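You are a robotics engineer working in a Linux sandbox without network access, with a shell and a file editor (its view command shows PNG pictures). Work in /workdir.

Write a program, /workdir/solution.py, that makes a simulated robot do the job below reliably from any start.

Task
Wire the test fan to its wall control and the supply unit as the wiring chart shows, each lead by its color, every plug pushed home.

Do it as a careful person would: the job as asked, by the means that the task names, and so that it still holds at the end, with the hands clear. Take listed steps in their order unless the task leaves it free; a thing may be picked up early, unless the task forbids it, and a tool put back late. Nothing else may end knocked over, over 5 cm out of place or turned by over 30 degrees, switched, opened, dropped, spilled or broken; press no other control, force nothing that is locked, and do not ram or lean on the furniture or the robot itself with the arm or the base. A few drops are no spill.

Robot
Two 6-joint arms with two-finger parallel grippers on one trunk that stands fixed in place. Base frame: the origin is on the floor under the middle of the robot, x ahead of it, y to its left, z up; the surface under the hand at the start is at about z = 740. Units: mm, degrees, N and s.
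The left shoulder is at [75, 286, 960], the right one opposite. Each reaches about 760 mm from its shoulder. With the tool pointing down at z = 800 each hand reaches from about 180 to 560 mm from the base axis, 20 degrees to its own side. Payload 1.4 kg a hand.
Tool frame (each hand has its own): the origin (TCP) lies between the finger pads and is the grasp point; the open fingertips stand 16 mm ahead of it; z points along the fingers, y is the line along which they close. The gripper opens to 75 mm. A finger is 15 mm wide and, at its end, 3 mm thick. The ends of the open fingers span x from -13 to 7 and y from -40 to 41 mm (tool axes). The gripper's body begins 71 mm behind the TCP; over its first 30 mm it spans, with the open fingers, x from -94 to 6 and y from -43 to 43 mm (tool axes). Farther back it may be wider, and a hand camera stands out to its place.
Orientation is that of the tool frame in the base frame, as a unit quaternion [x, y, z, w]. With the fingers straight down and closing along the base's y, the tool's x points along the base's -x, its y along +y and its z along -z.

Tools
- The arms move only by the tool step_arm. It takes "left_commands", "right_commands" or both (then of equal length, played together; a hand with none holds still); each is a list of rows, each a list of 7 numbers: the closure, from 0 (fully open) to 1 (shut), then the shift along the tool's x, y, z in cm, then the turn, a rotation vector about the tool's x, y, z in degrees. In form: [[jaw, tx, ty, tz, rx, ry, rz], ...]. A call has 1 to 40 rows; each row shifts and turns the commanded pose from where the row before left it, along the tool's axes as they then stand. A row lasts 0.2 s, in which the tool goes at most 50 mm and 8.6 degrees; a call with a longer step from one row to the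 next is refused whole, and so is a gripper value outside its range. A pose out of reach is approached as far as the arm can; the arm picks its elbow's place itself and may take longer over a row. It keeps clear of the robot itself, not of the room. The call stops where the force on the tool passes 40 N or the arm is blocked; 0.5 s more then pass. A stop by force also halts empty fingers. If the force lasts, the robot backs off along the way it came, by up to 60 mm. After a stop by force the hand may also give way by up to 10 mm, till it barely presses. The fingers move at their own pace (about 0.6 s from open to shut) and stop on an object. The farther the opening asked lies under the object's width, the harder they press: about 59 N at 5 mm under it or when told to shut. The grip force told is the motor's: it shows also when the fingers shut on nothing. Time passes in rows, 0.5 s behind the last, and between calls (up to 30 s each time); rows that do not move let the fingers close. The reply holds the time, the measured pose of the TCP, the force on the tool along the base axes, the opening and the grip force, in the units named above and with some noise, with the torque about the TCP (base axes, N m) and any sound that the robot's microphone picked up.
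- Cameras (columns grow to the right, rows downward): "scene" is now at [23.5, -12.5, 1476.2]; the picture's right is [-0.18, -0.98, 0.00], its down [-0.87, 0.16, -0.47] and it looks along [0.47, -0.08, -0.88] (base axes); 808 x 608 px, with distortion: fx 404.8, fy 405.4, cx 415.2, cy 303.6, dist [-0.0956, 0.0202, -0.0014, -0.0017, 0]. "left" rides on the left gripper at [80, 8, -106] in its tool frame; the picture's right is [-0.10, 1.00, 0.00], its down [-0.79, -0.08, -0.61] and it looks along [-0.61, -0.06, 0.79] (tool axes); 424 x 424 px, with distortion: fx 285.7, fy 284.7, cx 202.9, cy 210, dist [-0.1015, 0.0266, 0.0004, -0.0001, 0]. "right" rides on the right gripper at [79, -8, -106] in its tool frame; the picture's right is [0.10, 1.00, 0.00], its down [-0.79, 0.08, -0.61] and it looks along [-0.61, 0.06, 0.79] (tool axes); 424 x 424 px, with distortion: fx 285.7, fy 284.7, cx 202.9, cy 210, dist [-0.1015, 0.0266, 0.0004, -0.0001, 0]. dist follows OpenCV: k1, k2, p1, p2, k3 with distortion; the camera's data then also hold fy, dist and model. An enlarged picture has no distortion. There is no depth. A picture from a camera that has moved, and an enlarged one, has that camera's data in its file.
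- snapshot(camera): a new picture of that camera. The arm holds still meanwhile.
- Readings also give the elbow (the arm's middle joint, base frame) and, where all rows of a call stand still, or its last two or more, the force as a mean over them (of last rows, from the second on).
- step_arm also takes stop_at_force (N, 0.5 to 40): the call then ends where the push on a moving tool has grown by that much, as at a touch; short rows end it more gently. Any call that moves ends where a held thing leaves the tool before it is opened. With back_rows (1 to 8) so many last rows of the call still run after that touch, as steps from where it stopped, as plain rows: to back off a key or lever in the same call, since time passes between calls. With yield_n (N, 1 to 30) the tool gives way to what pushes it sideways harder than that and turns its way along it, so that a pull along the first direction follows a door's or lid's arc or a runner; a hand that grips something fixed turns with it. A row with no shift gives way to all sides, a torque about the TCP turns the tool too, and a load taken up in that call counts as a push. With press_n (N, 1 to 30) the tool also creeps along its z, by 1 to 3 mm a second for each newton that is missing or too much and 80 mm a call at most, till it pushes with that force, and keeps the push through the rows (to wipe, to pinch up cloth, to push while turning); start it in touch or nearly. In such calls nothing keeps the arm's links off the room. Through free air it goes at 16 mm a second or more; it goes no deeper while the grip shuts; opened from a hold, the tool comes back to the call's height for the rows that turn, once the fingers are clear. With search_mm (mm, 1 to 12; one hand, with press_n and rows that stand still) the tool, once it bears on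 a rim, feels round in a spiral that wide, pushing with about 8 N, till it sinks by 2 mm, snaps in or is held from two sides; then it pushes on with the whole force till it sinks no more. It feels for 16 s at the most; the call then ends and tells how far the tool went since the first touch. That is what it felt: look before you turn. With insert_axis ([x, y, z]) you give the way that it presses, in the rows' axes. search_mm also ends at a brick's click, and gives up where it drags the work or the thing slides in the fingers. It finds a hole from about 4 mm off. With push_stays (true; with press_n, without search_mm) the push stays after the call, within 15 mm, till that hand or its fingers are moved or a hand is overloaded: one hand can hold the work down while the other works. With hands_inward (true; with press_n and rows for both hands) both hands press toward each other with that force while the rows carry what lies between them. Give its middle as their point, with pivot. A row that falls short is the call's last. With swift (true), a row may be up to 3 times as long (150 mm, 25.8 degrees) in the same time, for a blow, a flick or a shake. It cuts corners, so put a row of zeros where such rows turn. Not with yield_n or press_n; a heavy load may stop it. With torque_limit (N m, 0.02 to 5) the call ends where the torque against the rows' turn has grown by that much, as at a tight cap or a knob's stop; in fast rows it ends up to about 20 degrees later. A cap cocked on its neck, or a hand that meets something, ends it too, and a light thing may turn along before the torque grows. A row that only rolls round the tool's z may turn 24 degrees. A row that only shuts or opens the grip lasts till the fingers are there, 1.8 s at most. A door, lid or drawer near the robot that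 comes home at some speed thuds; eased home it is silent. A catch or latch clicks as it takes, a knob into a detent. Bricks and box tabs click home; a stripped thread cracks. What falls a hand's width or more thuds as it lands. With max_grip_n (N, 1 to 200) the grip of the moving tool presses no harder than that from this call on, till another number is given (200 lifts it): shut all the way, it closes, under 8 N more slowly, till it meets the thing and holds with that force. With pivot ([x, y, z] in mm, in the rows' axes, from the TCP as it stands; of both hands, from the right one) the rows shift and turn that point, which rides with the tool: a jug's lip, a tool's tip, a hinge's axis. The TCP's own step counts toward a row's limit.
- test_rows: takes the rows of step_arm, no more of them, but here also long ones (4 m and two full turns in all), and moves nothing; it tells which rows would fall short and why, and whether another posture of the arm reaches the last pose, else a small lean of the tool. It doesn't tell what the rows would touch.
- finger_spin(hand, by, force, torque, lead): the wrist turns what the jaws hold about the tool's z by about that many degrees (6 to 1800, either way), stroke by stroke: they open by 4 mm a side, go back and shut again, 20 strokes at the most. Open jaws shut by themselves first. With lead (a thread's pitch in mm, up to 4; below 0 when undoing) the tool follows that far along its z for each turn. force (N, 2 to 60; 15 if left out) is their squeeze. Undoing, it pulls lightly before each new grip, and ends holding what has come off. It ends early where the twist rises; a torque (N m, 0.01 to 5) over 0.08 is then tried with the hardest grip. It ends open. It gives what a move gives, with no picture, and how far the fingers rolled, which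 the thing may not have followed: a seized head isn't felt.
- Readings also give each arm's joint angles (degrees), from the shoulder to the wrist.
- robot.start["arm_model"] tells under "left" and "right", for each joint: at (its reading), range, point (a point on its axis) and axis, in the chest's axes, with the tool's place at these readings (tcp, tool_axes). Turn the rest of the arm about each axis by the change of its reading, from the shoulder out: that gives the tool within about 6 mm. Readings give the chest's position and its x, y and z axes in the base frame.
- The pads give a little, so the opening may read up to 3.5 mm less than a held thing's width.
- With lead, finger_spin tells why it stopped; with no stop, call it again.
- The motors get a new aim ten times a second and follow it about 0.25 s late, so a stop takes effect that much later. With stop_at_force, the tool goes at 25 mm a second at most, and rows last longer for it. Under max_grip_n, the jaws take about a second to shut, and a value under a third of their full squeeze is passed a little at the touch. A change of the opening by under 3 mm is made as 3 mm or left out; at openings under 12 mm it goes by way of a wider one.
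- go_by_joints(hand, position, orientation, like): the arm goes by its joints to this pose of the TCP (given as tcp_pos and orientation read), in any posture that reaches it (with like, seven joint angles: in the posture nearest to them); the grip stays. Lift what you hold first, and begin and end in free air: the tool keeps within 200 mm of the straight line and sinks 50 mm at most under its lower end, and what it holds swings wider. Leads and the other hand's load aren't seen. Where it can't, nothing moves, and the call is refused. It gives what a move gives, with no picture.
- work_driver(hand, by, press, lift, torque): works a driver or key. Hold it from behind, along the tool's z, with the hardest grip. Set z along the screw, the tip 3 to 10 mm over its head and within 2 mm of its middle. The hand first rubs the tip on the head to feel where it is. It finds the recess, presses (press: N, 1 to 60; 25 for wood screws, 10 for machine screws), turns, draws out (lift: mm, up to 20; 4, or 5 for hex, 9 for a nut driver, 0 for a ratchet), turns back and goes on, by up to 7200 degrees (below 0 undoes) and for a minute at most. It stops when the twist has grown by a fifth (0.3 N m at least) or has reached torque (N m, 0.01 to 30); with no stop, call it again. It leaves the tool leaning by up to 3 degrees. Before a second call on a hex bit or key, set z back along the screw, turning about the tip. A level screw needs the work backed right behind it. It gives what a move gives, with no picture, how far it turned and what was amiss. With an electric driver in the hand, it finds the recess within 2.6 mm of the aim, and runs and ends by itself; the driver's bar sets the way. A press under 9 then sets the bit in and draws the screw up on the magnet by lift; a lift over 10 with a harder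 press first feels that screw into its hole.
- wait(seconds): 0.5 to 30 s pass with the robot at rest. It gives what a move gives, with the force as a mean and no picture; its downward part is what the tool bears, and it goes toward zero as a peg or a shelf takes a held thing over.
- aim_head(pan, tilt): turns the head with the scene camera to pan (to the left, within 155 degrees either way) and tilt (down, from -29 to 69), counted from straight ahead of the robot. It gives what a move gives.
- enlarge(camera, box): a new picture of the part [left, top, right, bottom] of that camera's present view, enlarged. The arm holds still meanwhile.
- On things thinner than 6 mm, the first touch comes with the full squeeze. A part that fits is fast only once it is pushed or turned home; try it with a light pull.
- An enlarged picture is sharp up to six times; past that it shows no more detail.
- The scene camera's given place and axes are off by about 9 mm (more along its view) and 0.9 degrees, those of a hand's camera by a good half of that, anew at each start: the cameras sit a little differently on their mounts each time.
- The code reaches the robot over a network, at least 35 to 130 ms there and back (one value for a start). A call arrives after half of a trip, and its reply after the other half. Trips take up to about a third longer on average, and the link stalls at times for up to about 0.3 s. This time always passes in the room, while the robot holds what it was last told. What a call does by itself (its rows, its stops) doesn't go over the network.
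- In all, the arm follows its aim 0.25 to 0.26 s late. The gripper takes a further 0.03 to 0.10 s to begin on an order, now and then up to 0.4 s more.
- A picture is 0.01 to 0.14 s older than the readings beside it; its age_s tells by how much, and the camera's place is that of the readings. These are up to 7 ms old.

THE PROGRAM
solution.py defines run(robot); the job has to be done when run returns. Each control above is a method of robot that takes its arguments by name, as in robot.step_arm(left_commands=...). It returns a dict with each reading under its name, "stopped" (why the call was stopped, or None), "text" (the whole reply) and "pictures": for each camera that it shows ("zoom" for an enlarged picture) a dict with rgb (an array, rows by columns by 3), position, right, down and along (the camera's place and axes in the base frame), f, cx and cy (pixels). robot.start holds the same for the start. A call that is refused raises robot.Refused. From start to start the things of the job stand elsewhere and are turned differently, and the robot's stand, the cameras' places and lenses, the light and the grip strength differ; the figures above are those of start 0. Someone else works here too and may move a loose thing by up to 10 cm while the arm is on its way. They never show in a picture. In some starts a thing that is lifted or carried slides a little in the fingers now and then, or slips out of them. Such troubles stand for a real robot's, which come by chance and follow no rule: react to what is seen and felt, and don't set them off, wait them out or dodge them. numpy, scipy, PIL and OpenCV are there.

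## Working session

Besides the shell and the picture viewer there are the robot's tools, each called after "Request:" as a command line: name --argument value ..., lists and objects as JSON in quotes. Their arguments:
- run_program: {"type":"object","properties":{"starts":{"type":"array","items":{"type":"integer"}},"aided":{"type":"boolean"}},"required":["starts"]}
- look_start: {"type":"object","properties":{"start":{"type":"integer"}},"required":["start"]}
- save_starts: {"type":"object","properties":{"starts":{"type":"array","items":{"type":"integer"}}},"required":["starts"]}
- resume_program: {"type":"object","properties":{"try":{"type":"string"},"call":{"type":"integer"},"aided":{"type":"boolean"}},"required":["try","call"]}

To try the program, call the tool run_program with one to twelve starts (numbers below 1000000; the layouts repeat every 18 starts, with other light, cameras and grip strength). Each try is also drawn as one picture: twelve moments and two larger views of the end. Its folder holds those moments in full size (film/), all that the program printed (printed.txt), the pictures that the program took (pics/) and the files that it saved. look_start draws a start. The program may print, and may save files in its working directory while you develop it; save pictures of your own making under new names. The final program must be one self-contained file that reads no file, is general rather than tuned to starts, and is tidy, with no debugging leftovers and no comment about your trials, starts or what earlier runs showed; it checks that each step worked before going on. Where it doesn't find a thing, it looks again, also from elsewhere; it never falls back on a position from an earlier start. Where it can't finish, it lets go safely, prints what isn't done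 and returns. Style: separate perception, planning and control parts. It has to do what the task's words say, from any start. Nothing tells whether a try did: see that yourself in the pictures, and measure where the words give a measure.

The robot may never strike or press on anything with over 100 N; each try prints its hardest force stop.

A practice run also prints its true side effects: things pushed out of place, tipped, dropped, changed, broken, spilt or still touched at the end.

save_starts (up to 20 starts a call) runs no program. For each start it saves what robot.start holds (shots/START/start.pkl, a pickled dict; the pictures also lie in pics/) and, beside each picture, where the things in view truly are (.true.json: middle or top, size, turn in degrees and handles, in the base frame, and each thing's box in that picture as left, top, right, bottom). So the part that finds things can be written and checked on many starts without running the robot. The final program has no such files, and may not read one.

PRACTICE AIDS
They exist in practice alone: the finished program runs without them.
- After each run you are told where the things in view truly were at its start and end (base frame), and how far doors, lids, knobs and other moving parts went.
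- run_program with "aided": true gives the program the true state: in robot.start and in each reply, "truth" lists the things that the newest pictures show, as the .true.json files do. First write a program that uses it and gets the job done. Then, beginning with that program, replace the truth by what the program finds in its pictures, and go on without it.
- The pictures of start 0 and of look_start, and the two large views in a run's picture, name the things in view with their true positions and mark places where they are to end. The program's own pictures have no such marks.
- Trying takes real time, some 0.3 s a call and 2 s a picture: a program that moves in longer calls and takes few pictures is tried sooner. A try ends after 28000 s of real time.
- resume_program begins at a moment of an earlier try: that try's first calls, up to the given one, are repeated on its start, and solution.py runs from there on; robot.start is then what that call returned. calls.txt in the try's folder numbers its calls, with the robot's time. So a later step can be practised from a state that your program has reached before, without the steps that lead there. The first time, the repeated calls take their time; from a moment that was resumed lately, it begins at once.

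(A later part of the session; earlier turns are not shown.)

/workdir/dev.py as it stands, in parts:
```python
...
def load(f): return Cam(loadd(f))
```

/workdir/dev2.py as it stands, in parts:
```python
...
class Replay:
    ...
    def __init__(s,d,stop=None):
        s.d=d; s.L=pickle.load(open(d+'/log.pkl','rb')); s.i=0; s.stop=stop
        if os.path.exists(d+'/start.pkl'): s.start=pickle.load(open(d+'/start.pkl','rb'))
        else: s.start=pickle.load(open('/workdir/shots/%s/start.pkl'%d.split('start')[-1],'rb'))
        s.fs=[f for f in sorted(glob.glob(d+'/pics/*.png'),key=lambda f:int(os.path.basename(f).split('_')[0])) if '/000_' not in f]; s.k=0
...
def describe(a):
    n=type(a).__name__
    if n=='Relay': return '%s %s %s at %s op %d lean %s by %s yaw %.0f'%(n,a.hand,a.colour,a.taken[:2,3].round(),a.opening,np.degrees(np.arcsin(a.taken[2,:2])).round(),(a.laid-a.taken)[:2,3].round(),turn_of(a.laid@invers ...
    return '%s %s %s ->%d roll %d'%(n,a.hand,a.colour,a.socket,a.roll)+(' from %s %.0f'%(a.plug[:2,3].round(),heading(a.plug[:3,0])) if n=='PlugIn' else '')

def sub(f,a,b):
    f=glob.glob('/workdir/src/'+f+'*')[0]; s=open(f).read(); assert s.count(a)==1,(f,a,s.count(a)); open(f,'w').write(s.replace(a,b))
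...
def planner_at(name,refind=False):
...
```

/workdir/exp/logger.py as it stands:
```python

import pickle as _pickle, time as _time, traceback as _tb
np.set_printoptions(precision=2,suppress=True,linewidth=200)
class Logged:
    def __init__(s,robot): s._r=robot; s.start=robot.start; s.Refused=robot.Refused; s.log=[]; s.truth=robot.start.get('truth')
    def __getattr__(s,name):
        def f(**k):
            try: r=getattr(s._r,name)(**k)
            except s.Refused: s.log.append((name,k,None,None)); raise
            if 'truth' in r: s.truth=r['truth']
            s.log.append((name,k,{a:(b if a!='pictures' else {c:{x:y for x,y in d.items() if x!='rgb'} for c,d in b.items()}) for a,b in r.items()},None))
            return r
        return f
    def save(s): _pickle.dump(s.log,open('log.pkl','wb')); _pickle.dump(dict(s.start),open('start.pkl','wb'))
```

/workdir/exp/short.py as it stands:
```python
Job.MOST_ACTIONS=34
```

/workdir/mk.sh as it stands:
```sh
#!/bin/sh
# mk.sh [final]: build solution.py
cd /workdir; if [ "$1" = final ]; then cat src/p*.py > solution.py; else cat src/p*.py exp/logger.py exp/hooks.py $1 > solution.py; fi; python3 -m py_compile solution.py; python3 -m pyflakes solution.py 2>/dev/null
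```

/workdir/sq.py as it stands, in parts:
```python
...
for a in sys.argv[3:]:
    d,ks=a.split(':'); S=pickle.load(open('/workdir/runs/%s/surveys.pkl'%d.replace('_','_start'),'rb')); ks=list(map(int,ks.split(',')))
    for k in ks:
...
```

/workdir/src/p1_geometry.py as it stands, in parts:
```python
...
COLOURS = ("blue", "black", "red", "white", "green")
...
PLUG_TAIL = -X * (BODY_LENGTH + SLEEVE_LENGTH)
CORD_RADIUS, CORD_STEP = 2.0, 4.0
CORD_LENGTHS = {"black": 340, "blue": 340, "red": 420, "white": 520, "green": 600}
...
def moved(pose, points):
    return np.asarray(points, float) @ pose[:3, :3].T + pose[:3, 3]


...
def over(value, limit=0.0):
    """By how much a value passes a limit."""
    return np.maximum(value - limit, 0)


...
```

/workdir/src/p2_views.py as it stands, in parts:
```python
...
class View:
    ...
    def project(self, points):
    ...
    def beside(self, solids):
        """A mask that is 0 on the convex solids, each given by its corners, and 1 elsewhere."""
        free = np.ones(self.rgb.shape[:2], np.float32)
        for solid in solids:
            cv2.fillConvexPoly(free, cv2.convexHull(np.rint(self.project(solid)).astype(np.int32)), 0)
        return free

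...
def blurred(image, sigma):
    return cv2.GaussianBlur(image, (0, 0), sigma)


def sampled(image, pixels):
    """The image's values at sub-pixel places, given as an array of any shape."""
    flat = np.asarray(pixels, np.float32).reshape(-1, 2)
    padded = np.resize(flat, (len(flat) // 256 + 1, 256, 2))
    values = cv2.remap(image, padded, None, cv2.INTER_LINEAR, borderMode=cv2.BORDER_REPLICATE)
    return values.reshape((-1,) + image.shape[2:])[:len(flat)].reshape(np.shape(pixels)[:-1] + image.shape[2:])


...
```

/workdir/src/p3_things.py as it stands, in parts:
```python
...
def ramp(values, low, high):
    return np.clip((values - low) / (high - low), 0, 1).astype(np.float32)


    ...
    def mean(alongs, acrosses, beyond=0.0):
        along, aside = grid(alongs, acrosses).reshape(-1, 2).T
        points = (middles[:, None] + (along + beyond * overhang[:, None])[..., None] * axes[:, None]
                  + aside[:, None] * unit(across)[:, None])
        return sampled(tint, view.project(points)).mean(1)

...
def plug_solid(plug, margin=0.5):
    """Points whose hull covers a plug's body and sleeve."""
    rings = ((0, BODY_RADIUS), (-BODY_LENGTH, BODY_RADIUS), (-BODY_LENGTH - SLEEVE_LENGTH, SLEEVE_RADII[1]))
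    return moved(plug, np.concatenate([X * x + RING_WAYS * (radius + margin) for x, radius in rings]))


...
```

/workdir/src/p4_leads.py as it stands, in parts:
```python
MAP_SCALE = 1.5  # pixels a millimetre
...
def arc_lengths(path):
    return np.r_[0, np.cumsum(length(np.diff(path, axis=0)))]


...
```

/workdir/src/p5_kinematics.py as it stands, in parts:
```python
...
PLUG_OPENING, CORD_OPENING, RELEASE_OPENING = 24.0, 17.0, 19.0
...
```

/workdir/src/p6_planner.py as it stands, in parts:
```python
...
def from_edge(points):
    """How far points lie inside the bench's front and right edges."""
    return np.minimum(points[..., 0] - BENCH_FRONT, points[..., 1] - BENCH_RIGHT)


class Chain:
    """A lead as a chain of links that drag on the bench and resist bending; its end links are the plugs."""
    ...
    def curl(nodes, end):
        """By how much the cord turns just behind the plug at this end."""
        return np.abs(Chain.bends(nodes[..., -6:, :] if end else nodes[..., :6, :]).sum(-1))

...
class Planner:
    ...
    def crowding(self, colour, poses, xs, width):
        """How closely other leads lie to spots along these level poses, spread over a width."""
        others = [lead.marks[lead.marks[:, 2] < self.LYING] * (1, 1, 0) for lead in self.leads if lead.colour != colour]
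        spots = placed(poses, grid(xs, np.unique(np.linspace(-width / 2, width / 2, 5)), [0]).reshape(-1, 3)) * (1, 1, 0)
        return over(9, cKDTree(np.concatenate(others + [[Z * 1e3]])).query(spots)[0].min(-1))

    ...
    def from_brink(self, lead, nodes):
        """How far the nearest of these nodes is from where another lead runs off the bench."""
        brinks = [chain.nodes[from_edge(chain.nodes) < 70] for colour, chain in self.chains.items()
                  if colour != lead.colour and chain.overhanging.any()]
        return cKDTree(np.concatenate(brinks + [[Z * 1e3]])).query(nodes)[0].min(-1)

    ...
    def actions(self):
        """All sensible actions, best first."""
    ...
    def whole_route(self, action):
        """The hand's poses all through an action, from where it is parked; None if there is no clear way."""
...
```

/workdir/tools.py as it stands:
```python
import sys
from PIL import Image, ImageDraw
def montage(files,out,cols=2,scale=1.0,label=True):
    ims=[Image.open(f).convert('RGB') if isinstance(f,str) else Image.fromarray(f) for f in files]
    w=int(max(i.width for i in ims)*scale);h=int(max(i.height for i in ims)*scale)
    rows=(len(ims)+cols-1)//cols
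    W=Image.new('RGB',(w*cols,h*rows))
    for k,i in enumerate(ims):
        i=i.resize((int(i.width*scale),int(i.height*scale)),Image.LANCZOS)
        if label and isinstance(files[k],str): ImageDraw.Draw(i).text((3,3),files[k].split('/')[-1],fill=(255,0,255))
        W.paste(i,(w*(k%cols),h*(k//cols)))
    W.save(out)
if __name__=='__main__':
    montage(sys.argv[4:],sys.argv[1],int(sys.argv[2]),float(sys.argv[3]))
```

View /workdir/pics/m.png

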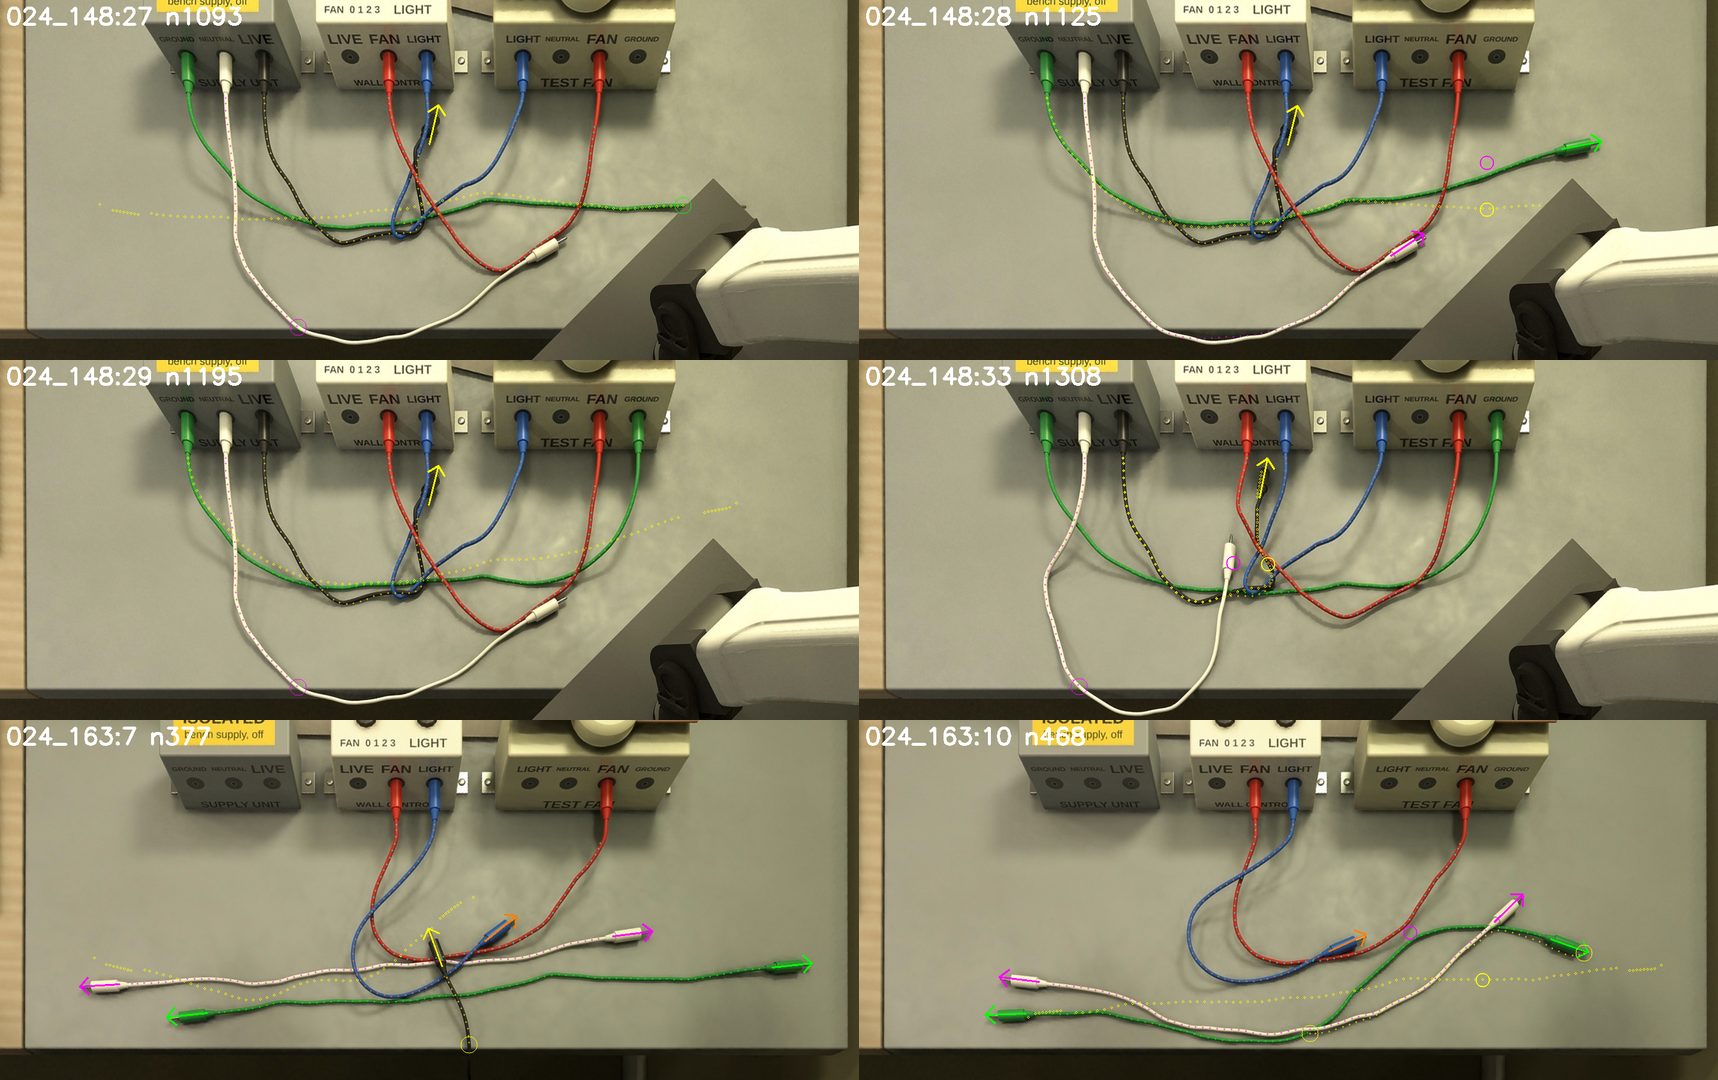

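```bash
cd /workdir && cp -r src /workdir/src_024 && cat > /tmp/e.py <<'E'
import sys; sys.path.insert(0,'/workdir'); from ed import sub
sub('p4','''    """A lead as it lies: its cord, and at each end the plug (None if unseen) or the socket it sits in."""
    colour: str
    cord: np.ndarray
    plugs: tuple = (None, None)
    sockets: tuple = (None, None)
''','''    """A lead as it lies: its cord, at each end the plug (None if unseen) or its socket, and the leads on top of it."""
    colour: str
    cord: np.ndarray
    plugs: tuple = (None, None)
    sockets: tuple = (None, None)
    uppers: tuple = ()
''')
sub('p4','''    def __init__(self, view, colour, tint, bench_shows, known_plugs):
        self.view, self.colour, self.tint = view, colour, tint
        self.vacant = view.beside(plug_solid(plug, 3) for plug in known_plugs)
        cover = blurred(tint, 1.2 * MAP_SCALE)
        self.gains = 0.4 + 0.6 * cover - ramp(cover, 0.4, 0.15) * (0.6 + 2 * np.float32(bench_shows))
''','''    def __init__(self, view, colour, shades, bare, known_plugs):
        self.view, self.colour, self.tint = view, colour, shades[colour] * bare
        self.vacant = view.beside(plug_solid(plug, 3) for plug in known_plugs)
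        bench_shows = np.float32(bare * (1 - np.max([shades[other] for other in shades if other != colour], 0)))
        cover, off_bench = (blurred(tint, 1.2 * MAP_SCALE) for tint in (self.tint, shades[colour] - self.tint))
        self.gains = 0.4 + 0.6 * cover + 0.18 * off_bench - ramp(cover, 0.4, 0.15) * (0.6 + 2 * bench_shows)
''')
sub('p4','''        others = np.max([shades[other] for other in shades if other != colour], 0)
        finder = LeadFinder(view, colour, shades[colour] * bare, bare * (1 - others), plugs)
        lead = finder.find([socket for socket in filled if filled[socket] == colour])
        if lead is not None:
            leads.append(lead)
            plugs += [plug for plug in lead.plugs if plug is not None]
    return leads
''','''        lead = LeadFinder(view, colour, shades, bare, plugs).find([socket for socket in filled if filled[socket] == colour])
        if lead is not None:
            leads.append(lead)
            plugs += [plug for plug in lead.plugs if plug is not None]
    for lead in leads:
        lead.uppers = tuple(other.colour for other in leads if other is not lead and lies_on(view, shades, other, lead))
    return leads
''')
sub('p4','''def find_leads(view, unhidden, filled):''','''def lies_on(view, shades, upper, lower):
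    """Whether it is the first lead's colour that shows where it crosses the second."""
    lines = [view.project(lead.spine) for lead in (upper, lower)]
    crossings = lines[0][cKDTree(lines[1]).query(lines[0])[0] < 1.5 * MAP_SCALE]
    if upper.colour == "black":
        return np.sum(0.4 - sampled(shades[lower.colour], crossings)) > 0
    return np.sum(sampled(shades[upper.colour], crossings) - 0.6) > 0


def find_leads(view, unhidden, filled):''')
sub('p4','''        return np.concatenate([self.cord] + [moved(plug, [*body, *pin]) for plug in self.plugs if plug is not None])
''','''        return np.concatenate([self.cord] + [moved(plug, [*body, *pin]) for plug in self.plugs if plug is not None])

    @property
    def spine(self):
        """Points a millimetre apart along the middle of its cord and its lying plugs."""
        axis = np.outer(np.arange(PLUG_TAIL[0], 0), X)
        return np.concatenate([resampled(self.cord, 1)] + [moved(plug, axis) for plug in self.plugs if plug is not None])
''')
sub('p4','''class LeadFinder:''','''def resampled(path, step):
    """Evenly spaced points along a path, a step apart at the most."""
    arcs = arc_lengths(path)
    return np.column_stack([np.interp(np.linspace(0, arcs[-1], int(arcs[-1] / step) + 2), arcs, axis) for axis in path.T])


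class LeadFinder:''')
sub('p6','''        cord = np.array([cord[0] + (0 in unseen) * hidden * ways[0], *cord, cord[-1] + (1 in unseen) * hidden * ways[1]])
        arcs = arc_lengths(cord)
        nodes = np.column_stack([np.interp(np.linspace(0, arcs[-1], int(arcs[-1] / self.LINK) + 2), arcs, axis) for axis in cord.T])
''','''        cord = np.array([cord[0] + (0 in unseen) * hidden * ways[0], *cord, cord[-1] + (1 in unseen) * hidden * ways[1]])
        nodes = resampled(cord, self.LINK)
''')
sub('p6','250.0 ** 2, 8','200.0 ** 2, 8')
E
python3 /tmp/e.py && sed -n 78,90p src/p2_views.py && cat > /tmp/a.py <<'E'
exec(open('/workdir/dev2.py').read())
_f=LeadFinder.find
def find(s,k):
    l=_f(s,k)
    if l is not None and (l.colour=='black' or any(l.plugs[e] is None for e in l.loose)): t=sampled(s.tint,s.view.project(l.cord)); print('   ',l.colour,len(t)*4,'sum %.0f mean %.2f'%(4*t.sum(),t.mean()),[p is not None for p in l.plugs],l.sockets)
    return l
LeadFinder.find=find
ims=[]
for n in '024_148:27 024_148:29 024_148:33 024_163:7 024_163:8 024_163:9 024_163:10 024_163:12 024_163:0 024_148:0'.split():
    print(n); P,v=planner_at(n,True); print('   ',{l.colour:l.uppers for l in P.leads})
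E
python3 /tmp/a.py
```

```text
def sampled(image, pixels):
    """The image's values at sub-pixel places, given as an array of any shape."""
    flat = np.asarray(pixels, np.float32).reshape(-1, 2)
    padded = np.resize(flat, (len(flat) // 256 + 1, 256, 2))
    values = cv2.remap(image, padded, None, cv2.INTER_LINEAR, borderMode=cv2.BORDER_REPLICATE)
    return values.reshape((-1,) + image.shape[2:])[:len(flat)].reshape(np.shape(pixels)[:-1] + image.shape[2:])


def grid(*axes):
    """All combinations of the axes' values; the last dimension holds the coordinates."""
    return np.stack(np.meshgrid(*axes, indexing="ij"), -1).astype(float)


024_148:27
    green 632 sum 586 mean 0.93 [False, False] (0, None)
    black 372 sum 317 mean 0.85 [False, False] (2, None)
    {'red': (), 'green': ('red', 'white', 'black'), 'blue': ('red', 'green', 'black'), 'white': (), 'black': ('red',)}
024_148:29
    black 372 sum 308 mean 0.83 [False, False] (2, None)
    {'red': (), 'green': ('red', 'white', 'black'), 'blue': ('red', 'green', 'black'), 'white': (), 'black': ('red',)}
024_148:33
    black 372 sum 311 mean 0.84 [False, True] (2, None)
    {'red': (), 'green': ('red', 'white'), 'blue': ('red',), 'white': (), 'black': ('red', 'blue', 'white')}
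024_163:7
    black 88 sum 88 mean 0.99 [True, False] (None, None)
    {'red': ('blue', 'black'), 'green': ('black',), 'blue': ('black',), 'white': ('blue', 'black'), 'black': ()}
024_163:8
    black 104 sum 93 mean 0.90 [False, False] (None, None)
    {'red': ('blue',), 'green': (), 'blue': (), 'white': (), 'black': ()}
024_163:9
    black 176 sum 113 mean 0.64 [False, False] (None, None)
    {'red': ('blue',), 'green': ('white',), 'blue': (), 'white': (), 'black': ('green',)}
024_163:10
    black 356 sum 169 mean 0.47 [False, False] (None, None)
    {'red': ('blue',), 'green': ('white',), 'blue': (), 'white': (), 'black': ('white',)}
024_163:12
    black 364 sum 210 mean 0.58 [False, False] (None, None)
    {'red': ('blue',), 'green': ('white',), 'blue': (), 'white': (), 'black': ('green', 'white')}
024_163:0
    red 420 sum 400 mean 0.95 [True, False] (None, None)
    black 352 sum 351 mean 1.00 [True, True] (None, None)
    {'red': ('blue', 'black'), 'green': ('red', 'black'), 'blue': (), 'white': ('red', 'black'), 'black': ()}
024_148:0
    green 560 sum 518 mean 0.93 [True, False] (None, None)
    black 356 sum 352 mean 0.99 [True, True] (None, None)
    {'red': (), 'green': ('white',), 'blue': ('black',), 'white': ('red',), 'black': ()}
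```

```bash
cd /workdir && cat > /tmp/e.py <<'E'
import sys; sys.path.insert(0,'/workdir'); from ed import sub
sub('p4','''        if CORD_STEP * sampled(self.tint, self.view.project(cord)).sum() < 50:
            return None
''','''        needed = 60 + CORD_STEP * len(cord) / 2 if ends[0] is None else 50  # without a plug, it may be a mere shadow
        if CORD_STEP * sampled(self.tint, self.view.project(cord)).sum() < needed:
            return None
''')
sub('p6','''    TREADING = 16.0  # for each millimetre of crowding at the fingertips: a cord that they tread on may catch on them
''','''    TREADING = 200.0  # a cord that the fingertips tread on may catch on them
''')
sub('p6','''    def plug_crowding(self, colour, plugs):
        return (self.TREADING * self.crowding(colour, plugs, (-23, -19), PLUG_OPENING + 3)
''','''    def footing(self, colour, poses, xs, opening, treading=TREADING):
        """The cost of setting the fingertips down at these places along level poses, among the other leads."""
        closeness = self.crowding(colour, poses, xs, opening + 3)
        return 10 * closeness + treading * ramp(closeness, 4, 6)

    def plug_crowding(self, colour, plugs, treading=TREADING):
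        return (self.footing(colour, plugs, (-23, -19), PLUG_OPENING, treading)
''')
sub('p6','''        return np.min(costs, 0) + self.plug_crowding(lead.colour, plugs).mean(1) + 4 * over(Chain.curl(nodes, end), self.BEND_KEPT)
''','''        crowding = self.plug_crowding(lead.colour, plugs, treading=self.RELAY_COST).mean(1)
        return np.min(costs, 0) + crowding + 4 * over(Chain.curl(nodes, end), self.BEND_KEPT)
''')
sub('p6','''            cost = self.TREADING * self.crowding(lead.colour, frame, (-6, 0, 6), opening + 3) + 2 * away[end] + 5 * (away[end] > 0)
''','''            cost = self.footing(lead.colour, frame, (-6, 0, 6), opening) + 2 * away[end] + 5 * (away[end] > 0)
''')
sub('p6','''        One that hangs off the bench is early, but after any that it could tip off. Next is the one handled last,
        which lies on top. The short leads go in before the long ones, whose cords would lie across their plugs.
        A lead that has given trouble waits for a while.
        """
        ends = self.chains[lead.colour].nodes[[0, 1, -2, -1]]
        at_risk = len(lead.loose) == 2 and self.from_brink(lead, ends) < 25
        if from_edge(ends).min() < 10:
            rank = -1
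        else:
            rank = -2 if at_risk else -0.5 if lead.colour == self.latest else COLOURS.index(lead.colour)
        return rank + over(self.tried[lead.colour], 5)
''','''        The short leads go in before the long ones, whose cords would lie across their plugs. One that hangs off
        the bench is early, but after any that it could tip off. One that is begun goes on, unless a short loose
        lead lies on it. A lead that has given trouble waits for a while.
        """
        ends, rank = self.chains[lead.colour].nodes[[0, 1, -2, -1]], COLOURS.index(lead.colour)
        covered = any(other.colour in lead.uppers and CORD_LENGTHS[other.colour] <= CORD_LENGTHS[lead.colour]
                      for other in self.leads if other.loose)
        if from_edge(ends).min() < 10:
            rank = -1
        elif len(lead.loose) == 2 and self.from_brink(lead, ends) < 25:
            rank = -2
        elif covered and from_edge(ends).min() > 35:
            rank += 1.5
        elif lead.colour == self.latest:
            rank = -0.5
        return rank + over(self.tried[lead.colour], 5)
''')
sub('p6','self.RELAY_COST + 10 * self.tried[Relay, lead.colour]','self.RELAY_COST + 4 * self.tried[Relay, lead.colour] ** 2')
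E
python3 /tmp/e.py && cat exp/hooks.py | head -120 && cat exp/t_plan.py
```

```text
# ---- dev hooks (not part of the final program)
def _describe(a):
    n=type(a).__name__
    if n=='Relay': return '%s %s %s at %s op %d lean %s by %s yaw %.0f'%(n,a.hand,a.colour,a.taken[:2,3].round(),a.opening,np.degrees(np.arcsin(a.taken[2,:2])).round(),(a.laid-a.taken)[:2,3].round(),turn_of(a.laid@inverse(a.taken))[2])
    return '%s %s %s ->%d roll %d'%(n,a.hand,a.colour,a.socket,a.roll)+(' from %s %.0f'%(a.plug[:2,3].round(),heading(a.plug[:3,0])) if n=='PlugIn' else ' gap %.1f'%a.gap)
_L=[None]
def _n():
    L=_L[0]; return len(L.log) if isinstance(L,Logged) else L.i
def _wrap(owner,name,after=None,before=None):
    f=owner[name] if isinstance(owner,dict) else getattr(owner,name)
    def g(*a,**k):
        if before: before(*a,**k)
        r=f(*a,**k)
        if after: after(r,*a,**k)
        return r
    owner.__setitem__(name,g) if isinstance(owner,dict) else setattr(owner,name,g)
_wrap(Job,'do',before=lambda j,a:print('== %d t%.0f'%(_n(),j.link.reading['clock']),_describe(a)),after=lambda r,j,a:isinstance(_L[0],Logged) and _L[0].save())
_wrap(Job,'survey',after=lambda r,j:print('-- %d survey'%_n(),' '.join('%s:%d%s'%(l.colour,arc_lengths(l.cord)[-1],''.join('S' if l.sockets[e] is not None else 'p' if l.plugs[e] is not None else '?' for e in(0,1))) for l in j.leads),{k:round(float(g),1) for k,g in j.gaps.items() if g}))
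_wrap(Job,'leave_plug',before=lambda j,arm,a,i:print('   LEFT',a.socket,'snapped' if i.snapped else 'NOT snapped %.1f'%i.tip[0]))
def _lb(c,reading,pose,spread,lasting=True):
    if lasting: e=c.true_pose(reading); print('   %d learn'%_n(),spread[0],(pose-e)[:3,3].round(1),turn_of(pose@inverse(e)).round(1))
_wrap(Calibration,'learn',before=_lb)
_wrap(Insertion,'watch',after=lambda r,s:print('    %d d %.1f'%(_n(),s.tip[0]),s.spot[1:].round(1),'rear',s.on_axis(-24)[1:].round(1),'lag %.0f'%s.arm.lag[0]))
_wrap(Insertion,'push',after=lambda r,s,tip,force:print('     F',force.round(1),'SNAP' if s.snapped else ''))
_wrap(globals(),'plug_in_hand',after=lambda r,*a,**k:print('   %d in hand'%_n(),off_grasp(r).round(1),turn_of(PLUG_GRASP@r).round(1)))
_wrap(globals(),'sight_plug',after=lambda r,v,f,c,e,*a:print('   %d sight'%_n(),None if r is None else ((body_middle(r)-body_middle(e)).round(1),turn_of(r@inverse(e)).round(0))))
_wrap(globals(),'sight_leads',after=lambda r,*a:print('   %d sight_leads'%_n(),r))
_wrap(globals(),'touch_down',after=lambda r,arm,h:print('   %d touch z %.1f lag %.1f'%(_n(),arm.pose[2,3],arm.lag[2])))
_wrap(Arm,'open_to',after=lambda r,arm,o:o==0 and print('   width',arm.opening))
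_run=run
def run(robot):
    L=_L[0]=robot if type(robot).__name__=='Replay' else Logged(robot)
    try: _run(L)
    except Exception: _tb.print_exc()
    if L is not robot: L.save(); print(' \n'*3000)
_S=[]
_wrap(globals(),'find_leads',after=lambda r,v,*a:_S.append(dict(n=_n(),jpg=cv2.imencode('.jpg',v.rgb)[1],cam=dict(f=v.focus[0],cx=v.centre[0],cy=v.centre[1],position=v.pose[:3,3],right=-Y,down=-X,along=-Z),leads=[(l.colour,l.cord,l.plugs,l.sockets) for l in r])))
def _keep(r,j):
    _S[-1].update(action=None if r is None else (type(r).__name__,dict(vars(r))),base=j.arms['right'].calibration.base,gaps=dict(j.gaps),steady={h:a.calibration.steady.copy() for h,a in j.arms.items()})
_wrap(Job,'next_action',after=_keep)
_wrap(Job,'survey',after=lambda r,j:_pickle.dump(_S,open(getattr(_L[0],'__dict__',{}).get('d','.')+'/surveys.pkl','wb')))
_C=[]; _K=[0]
_wrap(Link,'picture',after=lambda *a:_K.__setitem__(0,_K[0]+1))
def _case(name):
    def f(r,v,free,*a):
        if isinstance(v,list): a=(free,*a); v,free=v[-1]
        if r is None and 'sockets' in name: print('   %d %s None'%(_n(),name))
        a=[[(l.colour,l.cord,l.plugs,l.sockets) for l in x] if isinstance(x,list) and x and isinstance(x[0],Lead) else x for x in a]
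        _C.append(dict(name=name,n=_n(),k=_K[0]-1,pose=v.pose.copy(),free=cv2.imencode('.png',np.uint8(free*255))[1],args=a,result=r,action=_S[-1].get('action') if _S else None))
    _wrap(globals(),name,after=f)
for _x in('sight_plug','sight_leads','fit_plug_in_hand','find_sockets','track_sockets'): _case(_x)
def _dump(*a):
    d=getattr(_L[0],'__dict__',{}).get('d','.'); _pickle.dump(_C,open(d+'/cases.pkl','wb'))
    if d=='.': _pickle.dump(_S,open('surveys.pkl','wb'))
_wrap(Job,'do',after=_dump)

_G={}
_wrap(globals(),'socket_gap',after=lambda r,v,s:_G.__setitem__(s,r))
_wrap(Job,'check_sockets',after=lambda r,j:print('   gaps',' '.join('-' if g is None else '%.1f'%g for g in _G.values())))
# plays the whole job offline on the chain model
exec(open('/workdir/dev2.py').read())
E=pickle.load(open('/workdir/exp/ends013.pkl','rb'))
def relead(l,nodes,sockets):
    a=arc_lengths(nodes[1:-1]); cord=np.column_stack([np.interp(np.arange(0,a[-1],4),a,x) for x in nodes[1:-1].T])
    return Lead(l.colour,cord,tuple(Chain.plug(nodes,e) if sockets[e] is None and nodes[-e,0]>-270 else None for e in(0,1)),sockets)
for n in map(int,sys.argv[1:]) if sys.argv[1:] else E:
    b,Ls=E[n]; st=pickle.load(open(f'/workdir/shots/{n}/start.pkl','rb')); ib=inverse(b); b=inverse(level_pose((*ib[:2,3],740),heading(ib[:3,0])))
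    arms={h:Calibration(Kinematics(st,h)) for h in HANDS}
    for a in arms.values(): a.base=b
    leads=[Lead(*l) for l in Ls]; gaps={}; H=History(); t=time.time(); print('==',n); line=''
    for step in range(24):
        if len(gaps)==10: break
        P=Planner(arms,WIRING,leads,gaps,H); A=next((a for a in P.actions() if P.whole_route(a)),None)
        if A is None: print('STUCK'); break
        i=[l.colour for l in leads].index(A.colour); l=leads[i]; c=Chain(l); H.note(A)
        if isinstance(A,Relay):
            link=length((c.nodes[1:]+c.nodes[:-1])/2-A.taken[:3,3]).argmin(); M=A.laid@inverse(A.taken); piv=c.middle(link)
            leads[i]=relead(l,c.dragged(link,(moved(M,piv)-piv)[None],turn_of(M)[2:]*.8)[0],l.sockets); print('  ',line,describe(A)[6:],'link',link,len(c.nodes)-2); line=''
        else:
            e=int(A.plug is l.plugs[1]); link=e*(len(c.nodes)-2); nodes=c.dragged(link,((SOCKETS[A.socket]+PLUG_TAIL/2-c.middle(link))*(1,1,0))[None],-heading(A.plug[None,:3,0]))[0]
            leads[i]=relead(l,nodes[::-1] if e else nodes,(A.socket,l.sockets[0])); gaps[A.socket]=0; line+='%s%d '%(A.hand[0],A.socket)
    print('  ',line,'%.0fs'%(time.time()-t))
```

```bash
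cd /workdir && sed -i 's/leads=\[(l.colour,l.cord,l.plugs,l.sockets) for l in r\]/leads=[(l.colour,l.cord,l.plugs,l.sockets,l.uppers) for l in r]/' exp/hooks.py && cat > /tmp/a.py <<'E'
exec(open('/workdir/dev2.py').read())
for n in sys.argv[1:]:
    t=time.time(); P,v=planner_at(n,True); A=next(a for a in P.actions() if P.whole_route(a))
    d,k=n.split(':'); s=pickle.load(open('/workdir/runs/%s/surveys.pkl'%d.replace('_','_start'),'rb'))[int(k)]
    print(n,describe(A),'| was',describe(globals()[s['action'][0]](**s['action'][1])),'%.0fs'%(time.time()-t))
E
python3 /tmp/a.py 024_147:0 024_147:1 024_147:2 024_147:3 024_148:0 024_163:0 024_163:1 024_163:2 024_163:3 024_163:5; python3 exp/t_plan.py 2>&1 | cut -c1-150 | tail -90
```

```text
024_147:0 Relay left blue at [-68.  -4.] op 24 lean [0. 0.] by [-75. 160.] yaw -0 | was Relay left blue at [-68.  -4.] op 24 lean [0. 0.] by [-75. 160.] yaw -0 11s
024_147:1 Relay left blue at [-157.  146.] op 24 lean [0. 0.] by [50.  1.] yaw -25 | was Relay left blue at [-157.  146.] op 24 lean [0. 0.] by [50.  1.] yaw -25 11s
024_147:2 PlugIn left blue ->6 roll 0 from [ -45. -243.] -70 | was PlugIn left blue ->6 roll 0 from [ -44. -243.] -70 10s
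024_147:3 Relay left blue at [-133. -178.] op 17 lean [0. 0.] by [ 27. -41.] yaw -25 | was PlugIn right blue ->5 roll -10 from [-130.  -15.] 84 10s
024_148:0 Relay right black at [-100. -538.] op 24 lean [0. 0.] by [50. -0.] yaw 25 | was Relay right blue at [ -26. -298.] op 17 lean [  0. -12.] by [ -73. -120.] yaw 25 11s
024_163:0 Relay left black at [-239. -217.] op 24 lean [0. 0.] by [106. 123.] yaw -25 | was Relay left black at [-180. -312.] op 17 lean [-15.   0.] by [29. 40.] yaw -75 11s
024_163:1 Relay left red at [-236. -225.] op 17 lean [0. 0.] by [101.  -1.] yaw 25 | was Relay right red at [-237. -226.] op 17 lean [0. 6.] by [ 107. -120.] yaw 100 11s
024_163:2 Relay right blue at [ -35. -323.] op 17 lean [  0. -12.] by [-50.   0.] yaw -0 | was Relay left red at [-87.   1.] op 24 lean [0. 0.] by [50. 80.] yaw 0 12s
024_163:3 Relay right blue at [ -44. -297.] op 17 lean [ 0. -6.] by [-100.   40.] yaw -0 | was PlugIn left red ->4 roll 10 from [-40. 102.] 60 12s
024_163:5 Relay right black at [ -45. -242.] op 17 lean [-15.   6.] by [ -75. -120.] yaw -0 | was Relay right blue at [ -85. -247.] op 17 lean [0. 0.] by [-102.  119.] yaw -25 10s
== 0
    left blue at [-61.  10.] op 24 lean [0. 0.] by [ 31. 119.] yaw -25 link 16 16
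    left blue at [ -85. -102.] op 17 lean [0. 0.] by [ -75. -120.] yaw -0 link 6 15
   l6 r5 r2 r3  left red at [-152.   95.] op 24 lean [0. 0.] by [32. 39.] yaw -25 link 19 19
   l8 r4 r1 r7 r0 r9  5s
== 1
    left black at [-240. -216.] op 24 lean [0. 0.] by [106. 123.] yaw -25 link 15 15
    left red at [-186. -200.] op 17 lean [0. 0.] by [125.   0.] yaw 0 link 14 19
    right red at [-191. -242.] op 24 lean [0. 0.] by [112. -92.] yaw 75 link 19 19
    left red at [-59. 107.] op 24 lean [0. 0.] by [25. 40.] yaw -25 link 0 19
    right red at [ -68. -305.] op 24 lean [-15.   0.] by [  6. -40.] yaw 25 link 18 18
   l8 r4  left blue at [-131.  -18.] op 24 lean [0. 0.] by [ 90. 120.] yaw -50 link 0 16
   l6 r5 r2 l3 r7 r1 r0 r9  8s
== 2
    left blue at [-17.  95.] op 24 lean [0. 0.] by [-50.   0.] yaw -0 link 0 16
    left blue at [ -14. -283.] op 24 lean [ 0. 24.] by [-75. -40.] yaw -0 link 15 15
   l6 l5  right black at [-121. -410.] op 17 lean [0. 0.] by [-50. -40.] yaw -0 link 13 16
   r2  left black at [-127. -275.] op 17 lean [0. 0.] by [-103.  120.] yaw 25 link 10 15
   l3 l4  right red at [ -28. -314.] op 17 lean [-15. -12.] by [-125.  -80.] yaw -0 link 13 19
   l8 r1  right white at [-124. -557.] op 24 lean [0. 0.] by [56. 42.] yaw 25 link 23 23
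   l7 r9  left green at [-217.   29.] op 24 lean [0. 0.] by [52. -0.] yaw -25 link 26 26
   l0  7s
== 3
    left blue at [-68.  -3.] op 24 lean [0. 0.] by [-75. 160.] yaw -0 link 15 15
   l6  left blue at [-106.    2.] op 24 lean [0. 0.] by [ 56. -41.] yaw -25 link 15 15
   l5 r2  right black at [ -45. -434.] op 24 lean [ 0. -8.] by [-40.  86.] yaw 50 link 15 15
   r3 l8  left red at [-135.   -9.] op 24 lean [0. 0.] by [ 31. -41.] yaw -25 link 19 19
   r4 l7 l1 r9 l0  4s
== 4
    right blue at [ -27. -274.] op 17 lean [  0. -12.] by [-98. -79.] yaw 25 link 12 16
   r5 r6  right black at [-101. -548.] op 24 lean [0. 0.] by [ 56. -40.] yaw 25 link 16 16
    right black at [ -28. -202.] op 24 lean [-29. -16.] by [-50.   0.] yaw -0 link 0 15
   r2  right black at [ -67. -394.] op 17 lean [  0. -12.] by [-21.  82.] yaw 50 link 14 15
   r3  right red at [-158. -447.] op 17 lean [0. 0.] by [52.  1.] yaw 25 link 18 19
   r4 r8  right white at [-147. -261.] op 17 lean [0. 0.] by [-94.  -1.] yaw 50 link 16 23
   r1  right white at [-168. -429.] op 24 lean [0. 8.] by [100. -80.] yaw 0 link 23 23
   r7 r0  right green at [-144. -590.] op 24 lean [0. 0.] by [52.  0.] yaw 25 link 26 26
   r9  10s
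== 6
    left blue at [ -85. -197.] op 17 lean [0. 0.] by [ -50. -120.] yaw 0 link 12 16
   l6  left blue at [-37. -10.] op 24 lean [  0. -16.] by [-25. -40.] yaw -0 link 15 15
   l5  right black at [ -80. -508.] op 24 lean [0. 0.] by [ 32. -39.] yaw 25 link 0 16
    left black at [ -19. -148.] op 24 lean [-14.  16.] by [-50.   0.] yaw -0 link 15 15
   r3 r2  left red at [ -72. -381.] op 17 lean [-30.   0.] by [-75.   0.] yaw 0 link 4 19
   l8 r4 l1  right white at [ -11. -517.] op 24 lean [ 0. 16.] by [-100.   40.] yaw -0 link 23 23
   l7 r9  left green at [-202.   30.] op 24 lean [0. 0.] by [56. -1.] yaw -25 link 26 26
   l0  8s
== 9
    right blue at [ -47. -264.] op 17 lean [-15.   0.] by [-125.   40.] yaw -0 link 9 16
    left blue at [-220.  -49.] op 24 lean [0. 0.] by [ 0. 80.] yaw -0 link 16 16
   r6 r5 r2  right black at [ -39. -389.] op 17 lean [ 0. 12.] by [-50.   0.] yaw -0 link 14 15
   r3  left red at [-71. 122.] op 24 lean [0. 0.] by [32. 40.] yaw -25 link 19 19
    left red at [ -30. -179.] op 17 lean [-29.  12.] by [-72.   0.] yaw -25 link 5 19
   r8  left red at [-60. -61.] op 17 lean [0. 0.] by [-129.  -41.] yaw 50 link 16 18
   r4 r1 r7 r0 r9  7s
== 11
    right blue at [ -56. -489.] op 24 lean [-30.   0.] by [-18.  40.] yaw 25 link 15 15
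   l6  left blue at [-36. -80.] op 17 lean [-15.   6.] by [-23. -40.] yaw -25 link 14 15
    left blue at [ -57. -146.] op 17 lean [-15.   0.] by [-23.  40.] yaw -25 link 13 15
   l5  left black at [ -84. -134.] op 17 lean [0. 0.] by [ 27. 160.] yaw -25 link 15 16
   l2  right black at [ -49. -331.] op 17 lean [  0. -12.] by [-48.  41.] yaw 25 link 13 15
   r3 l8 l4 l1 l7 l0  right green at [-128. -555.] op 24 lean [0. 0.] by [-50.  40.] yaw -0 link 26 26
   l9  9s
== 12
   r5  right blue at [ -23. -536.] op 24 lean [0. 0.] by [-50.   0.] yaw -0 link 15 15
   r6  right black at [ -29. -385.] op 24 lean [-29. -16.] by [-100.  -80.] yaw -0 link 0 15
    left black at [-20. -79.] op 24 lean [ 0. 24.] by [-50.  40.] yaw -0 link 15 15
   r2 l3 l4 l8 l1 l7 r9 r0  4s
== 13
   l6  left blue at [-22. -14.] op 24 lean [ 0. 16.] by [-20. -42.] yaw -25 link 15 15
   r5 l3 l2 l4 l8 l7 l1 l0 l9  2s
== 15
    left blue at [  9. 109.] op 24 lean [0. 0.] by [-25.  40.] yaw -0 link 0 16
    right blue at [ -36. -245.] op 24 lean [  0. -16.] by [-100. -160.] yaw -0 link 15 15
   l6  left blue at [-23. -16.] op 24 lean [ 0. 16.] by [-20. -44.] yaw -25 link 15 15
   l5 r3  left black at [-99. -20.] op 17 lean [0. 0.] by [-102.   -0.] yaw 25 link 14 15
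   r2  left red at [-109.  -71.] op 17 lean [0. 0.] by [-50.   0.] yaw -0 link 16 19
   r4  right red at [ -24. -498.] op 24 lean [ 0. 16.] by [-23. -80.] yaw 25 link 19 19
   r8 l7 r1 l0 r9  8s
== 16
    left blue at [ -59. -118.] op 17 lean [0. 0.] by [-75. 120.] yaw -0 link 8 16
   l6 l5  right black at [   7. -556.] op 24 lean [0. 8.] by [-100.   40.] yaw -0 link 16 16
    left black at [-109. -183.] op 17 lean [0. 0.] by [27. 40.] yaw -25 link 1 15
   r3 r2 r4 r8 r1 r7 r9  left green at [-225.   53.] op 24 lean [0. 0.] by [52. -0.] yaw -25 link 26 26
   l0  7s
```

```bash
cd /workdir && ./mk.sh exp/short.py; df -h /workdir | tail -1; du -sh runs
```

```text
/dev/vda        252G   15G   67G  18% /
13G	runs
```

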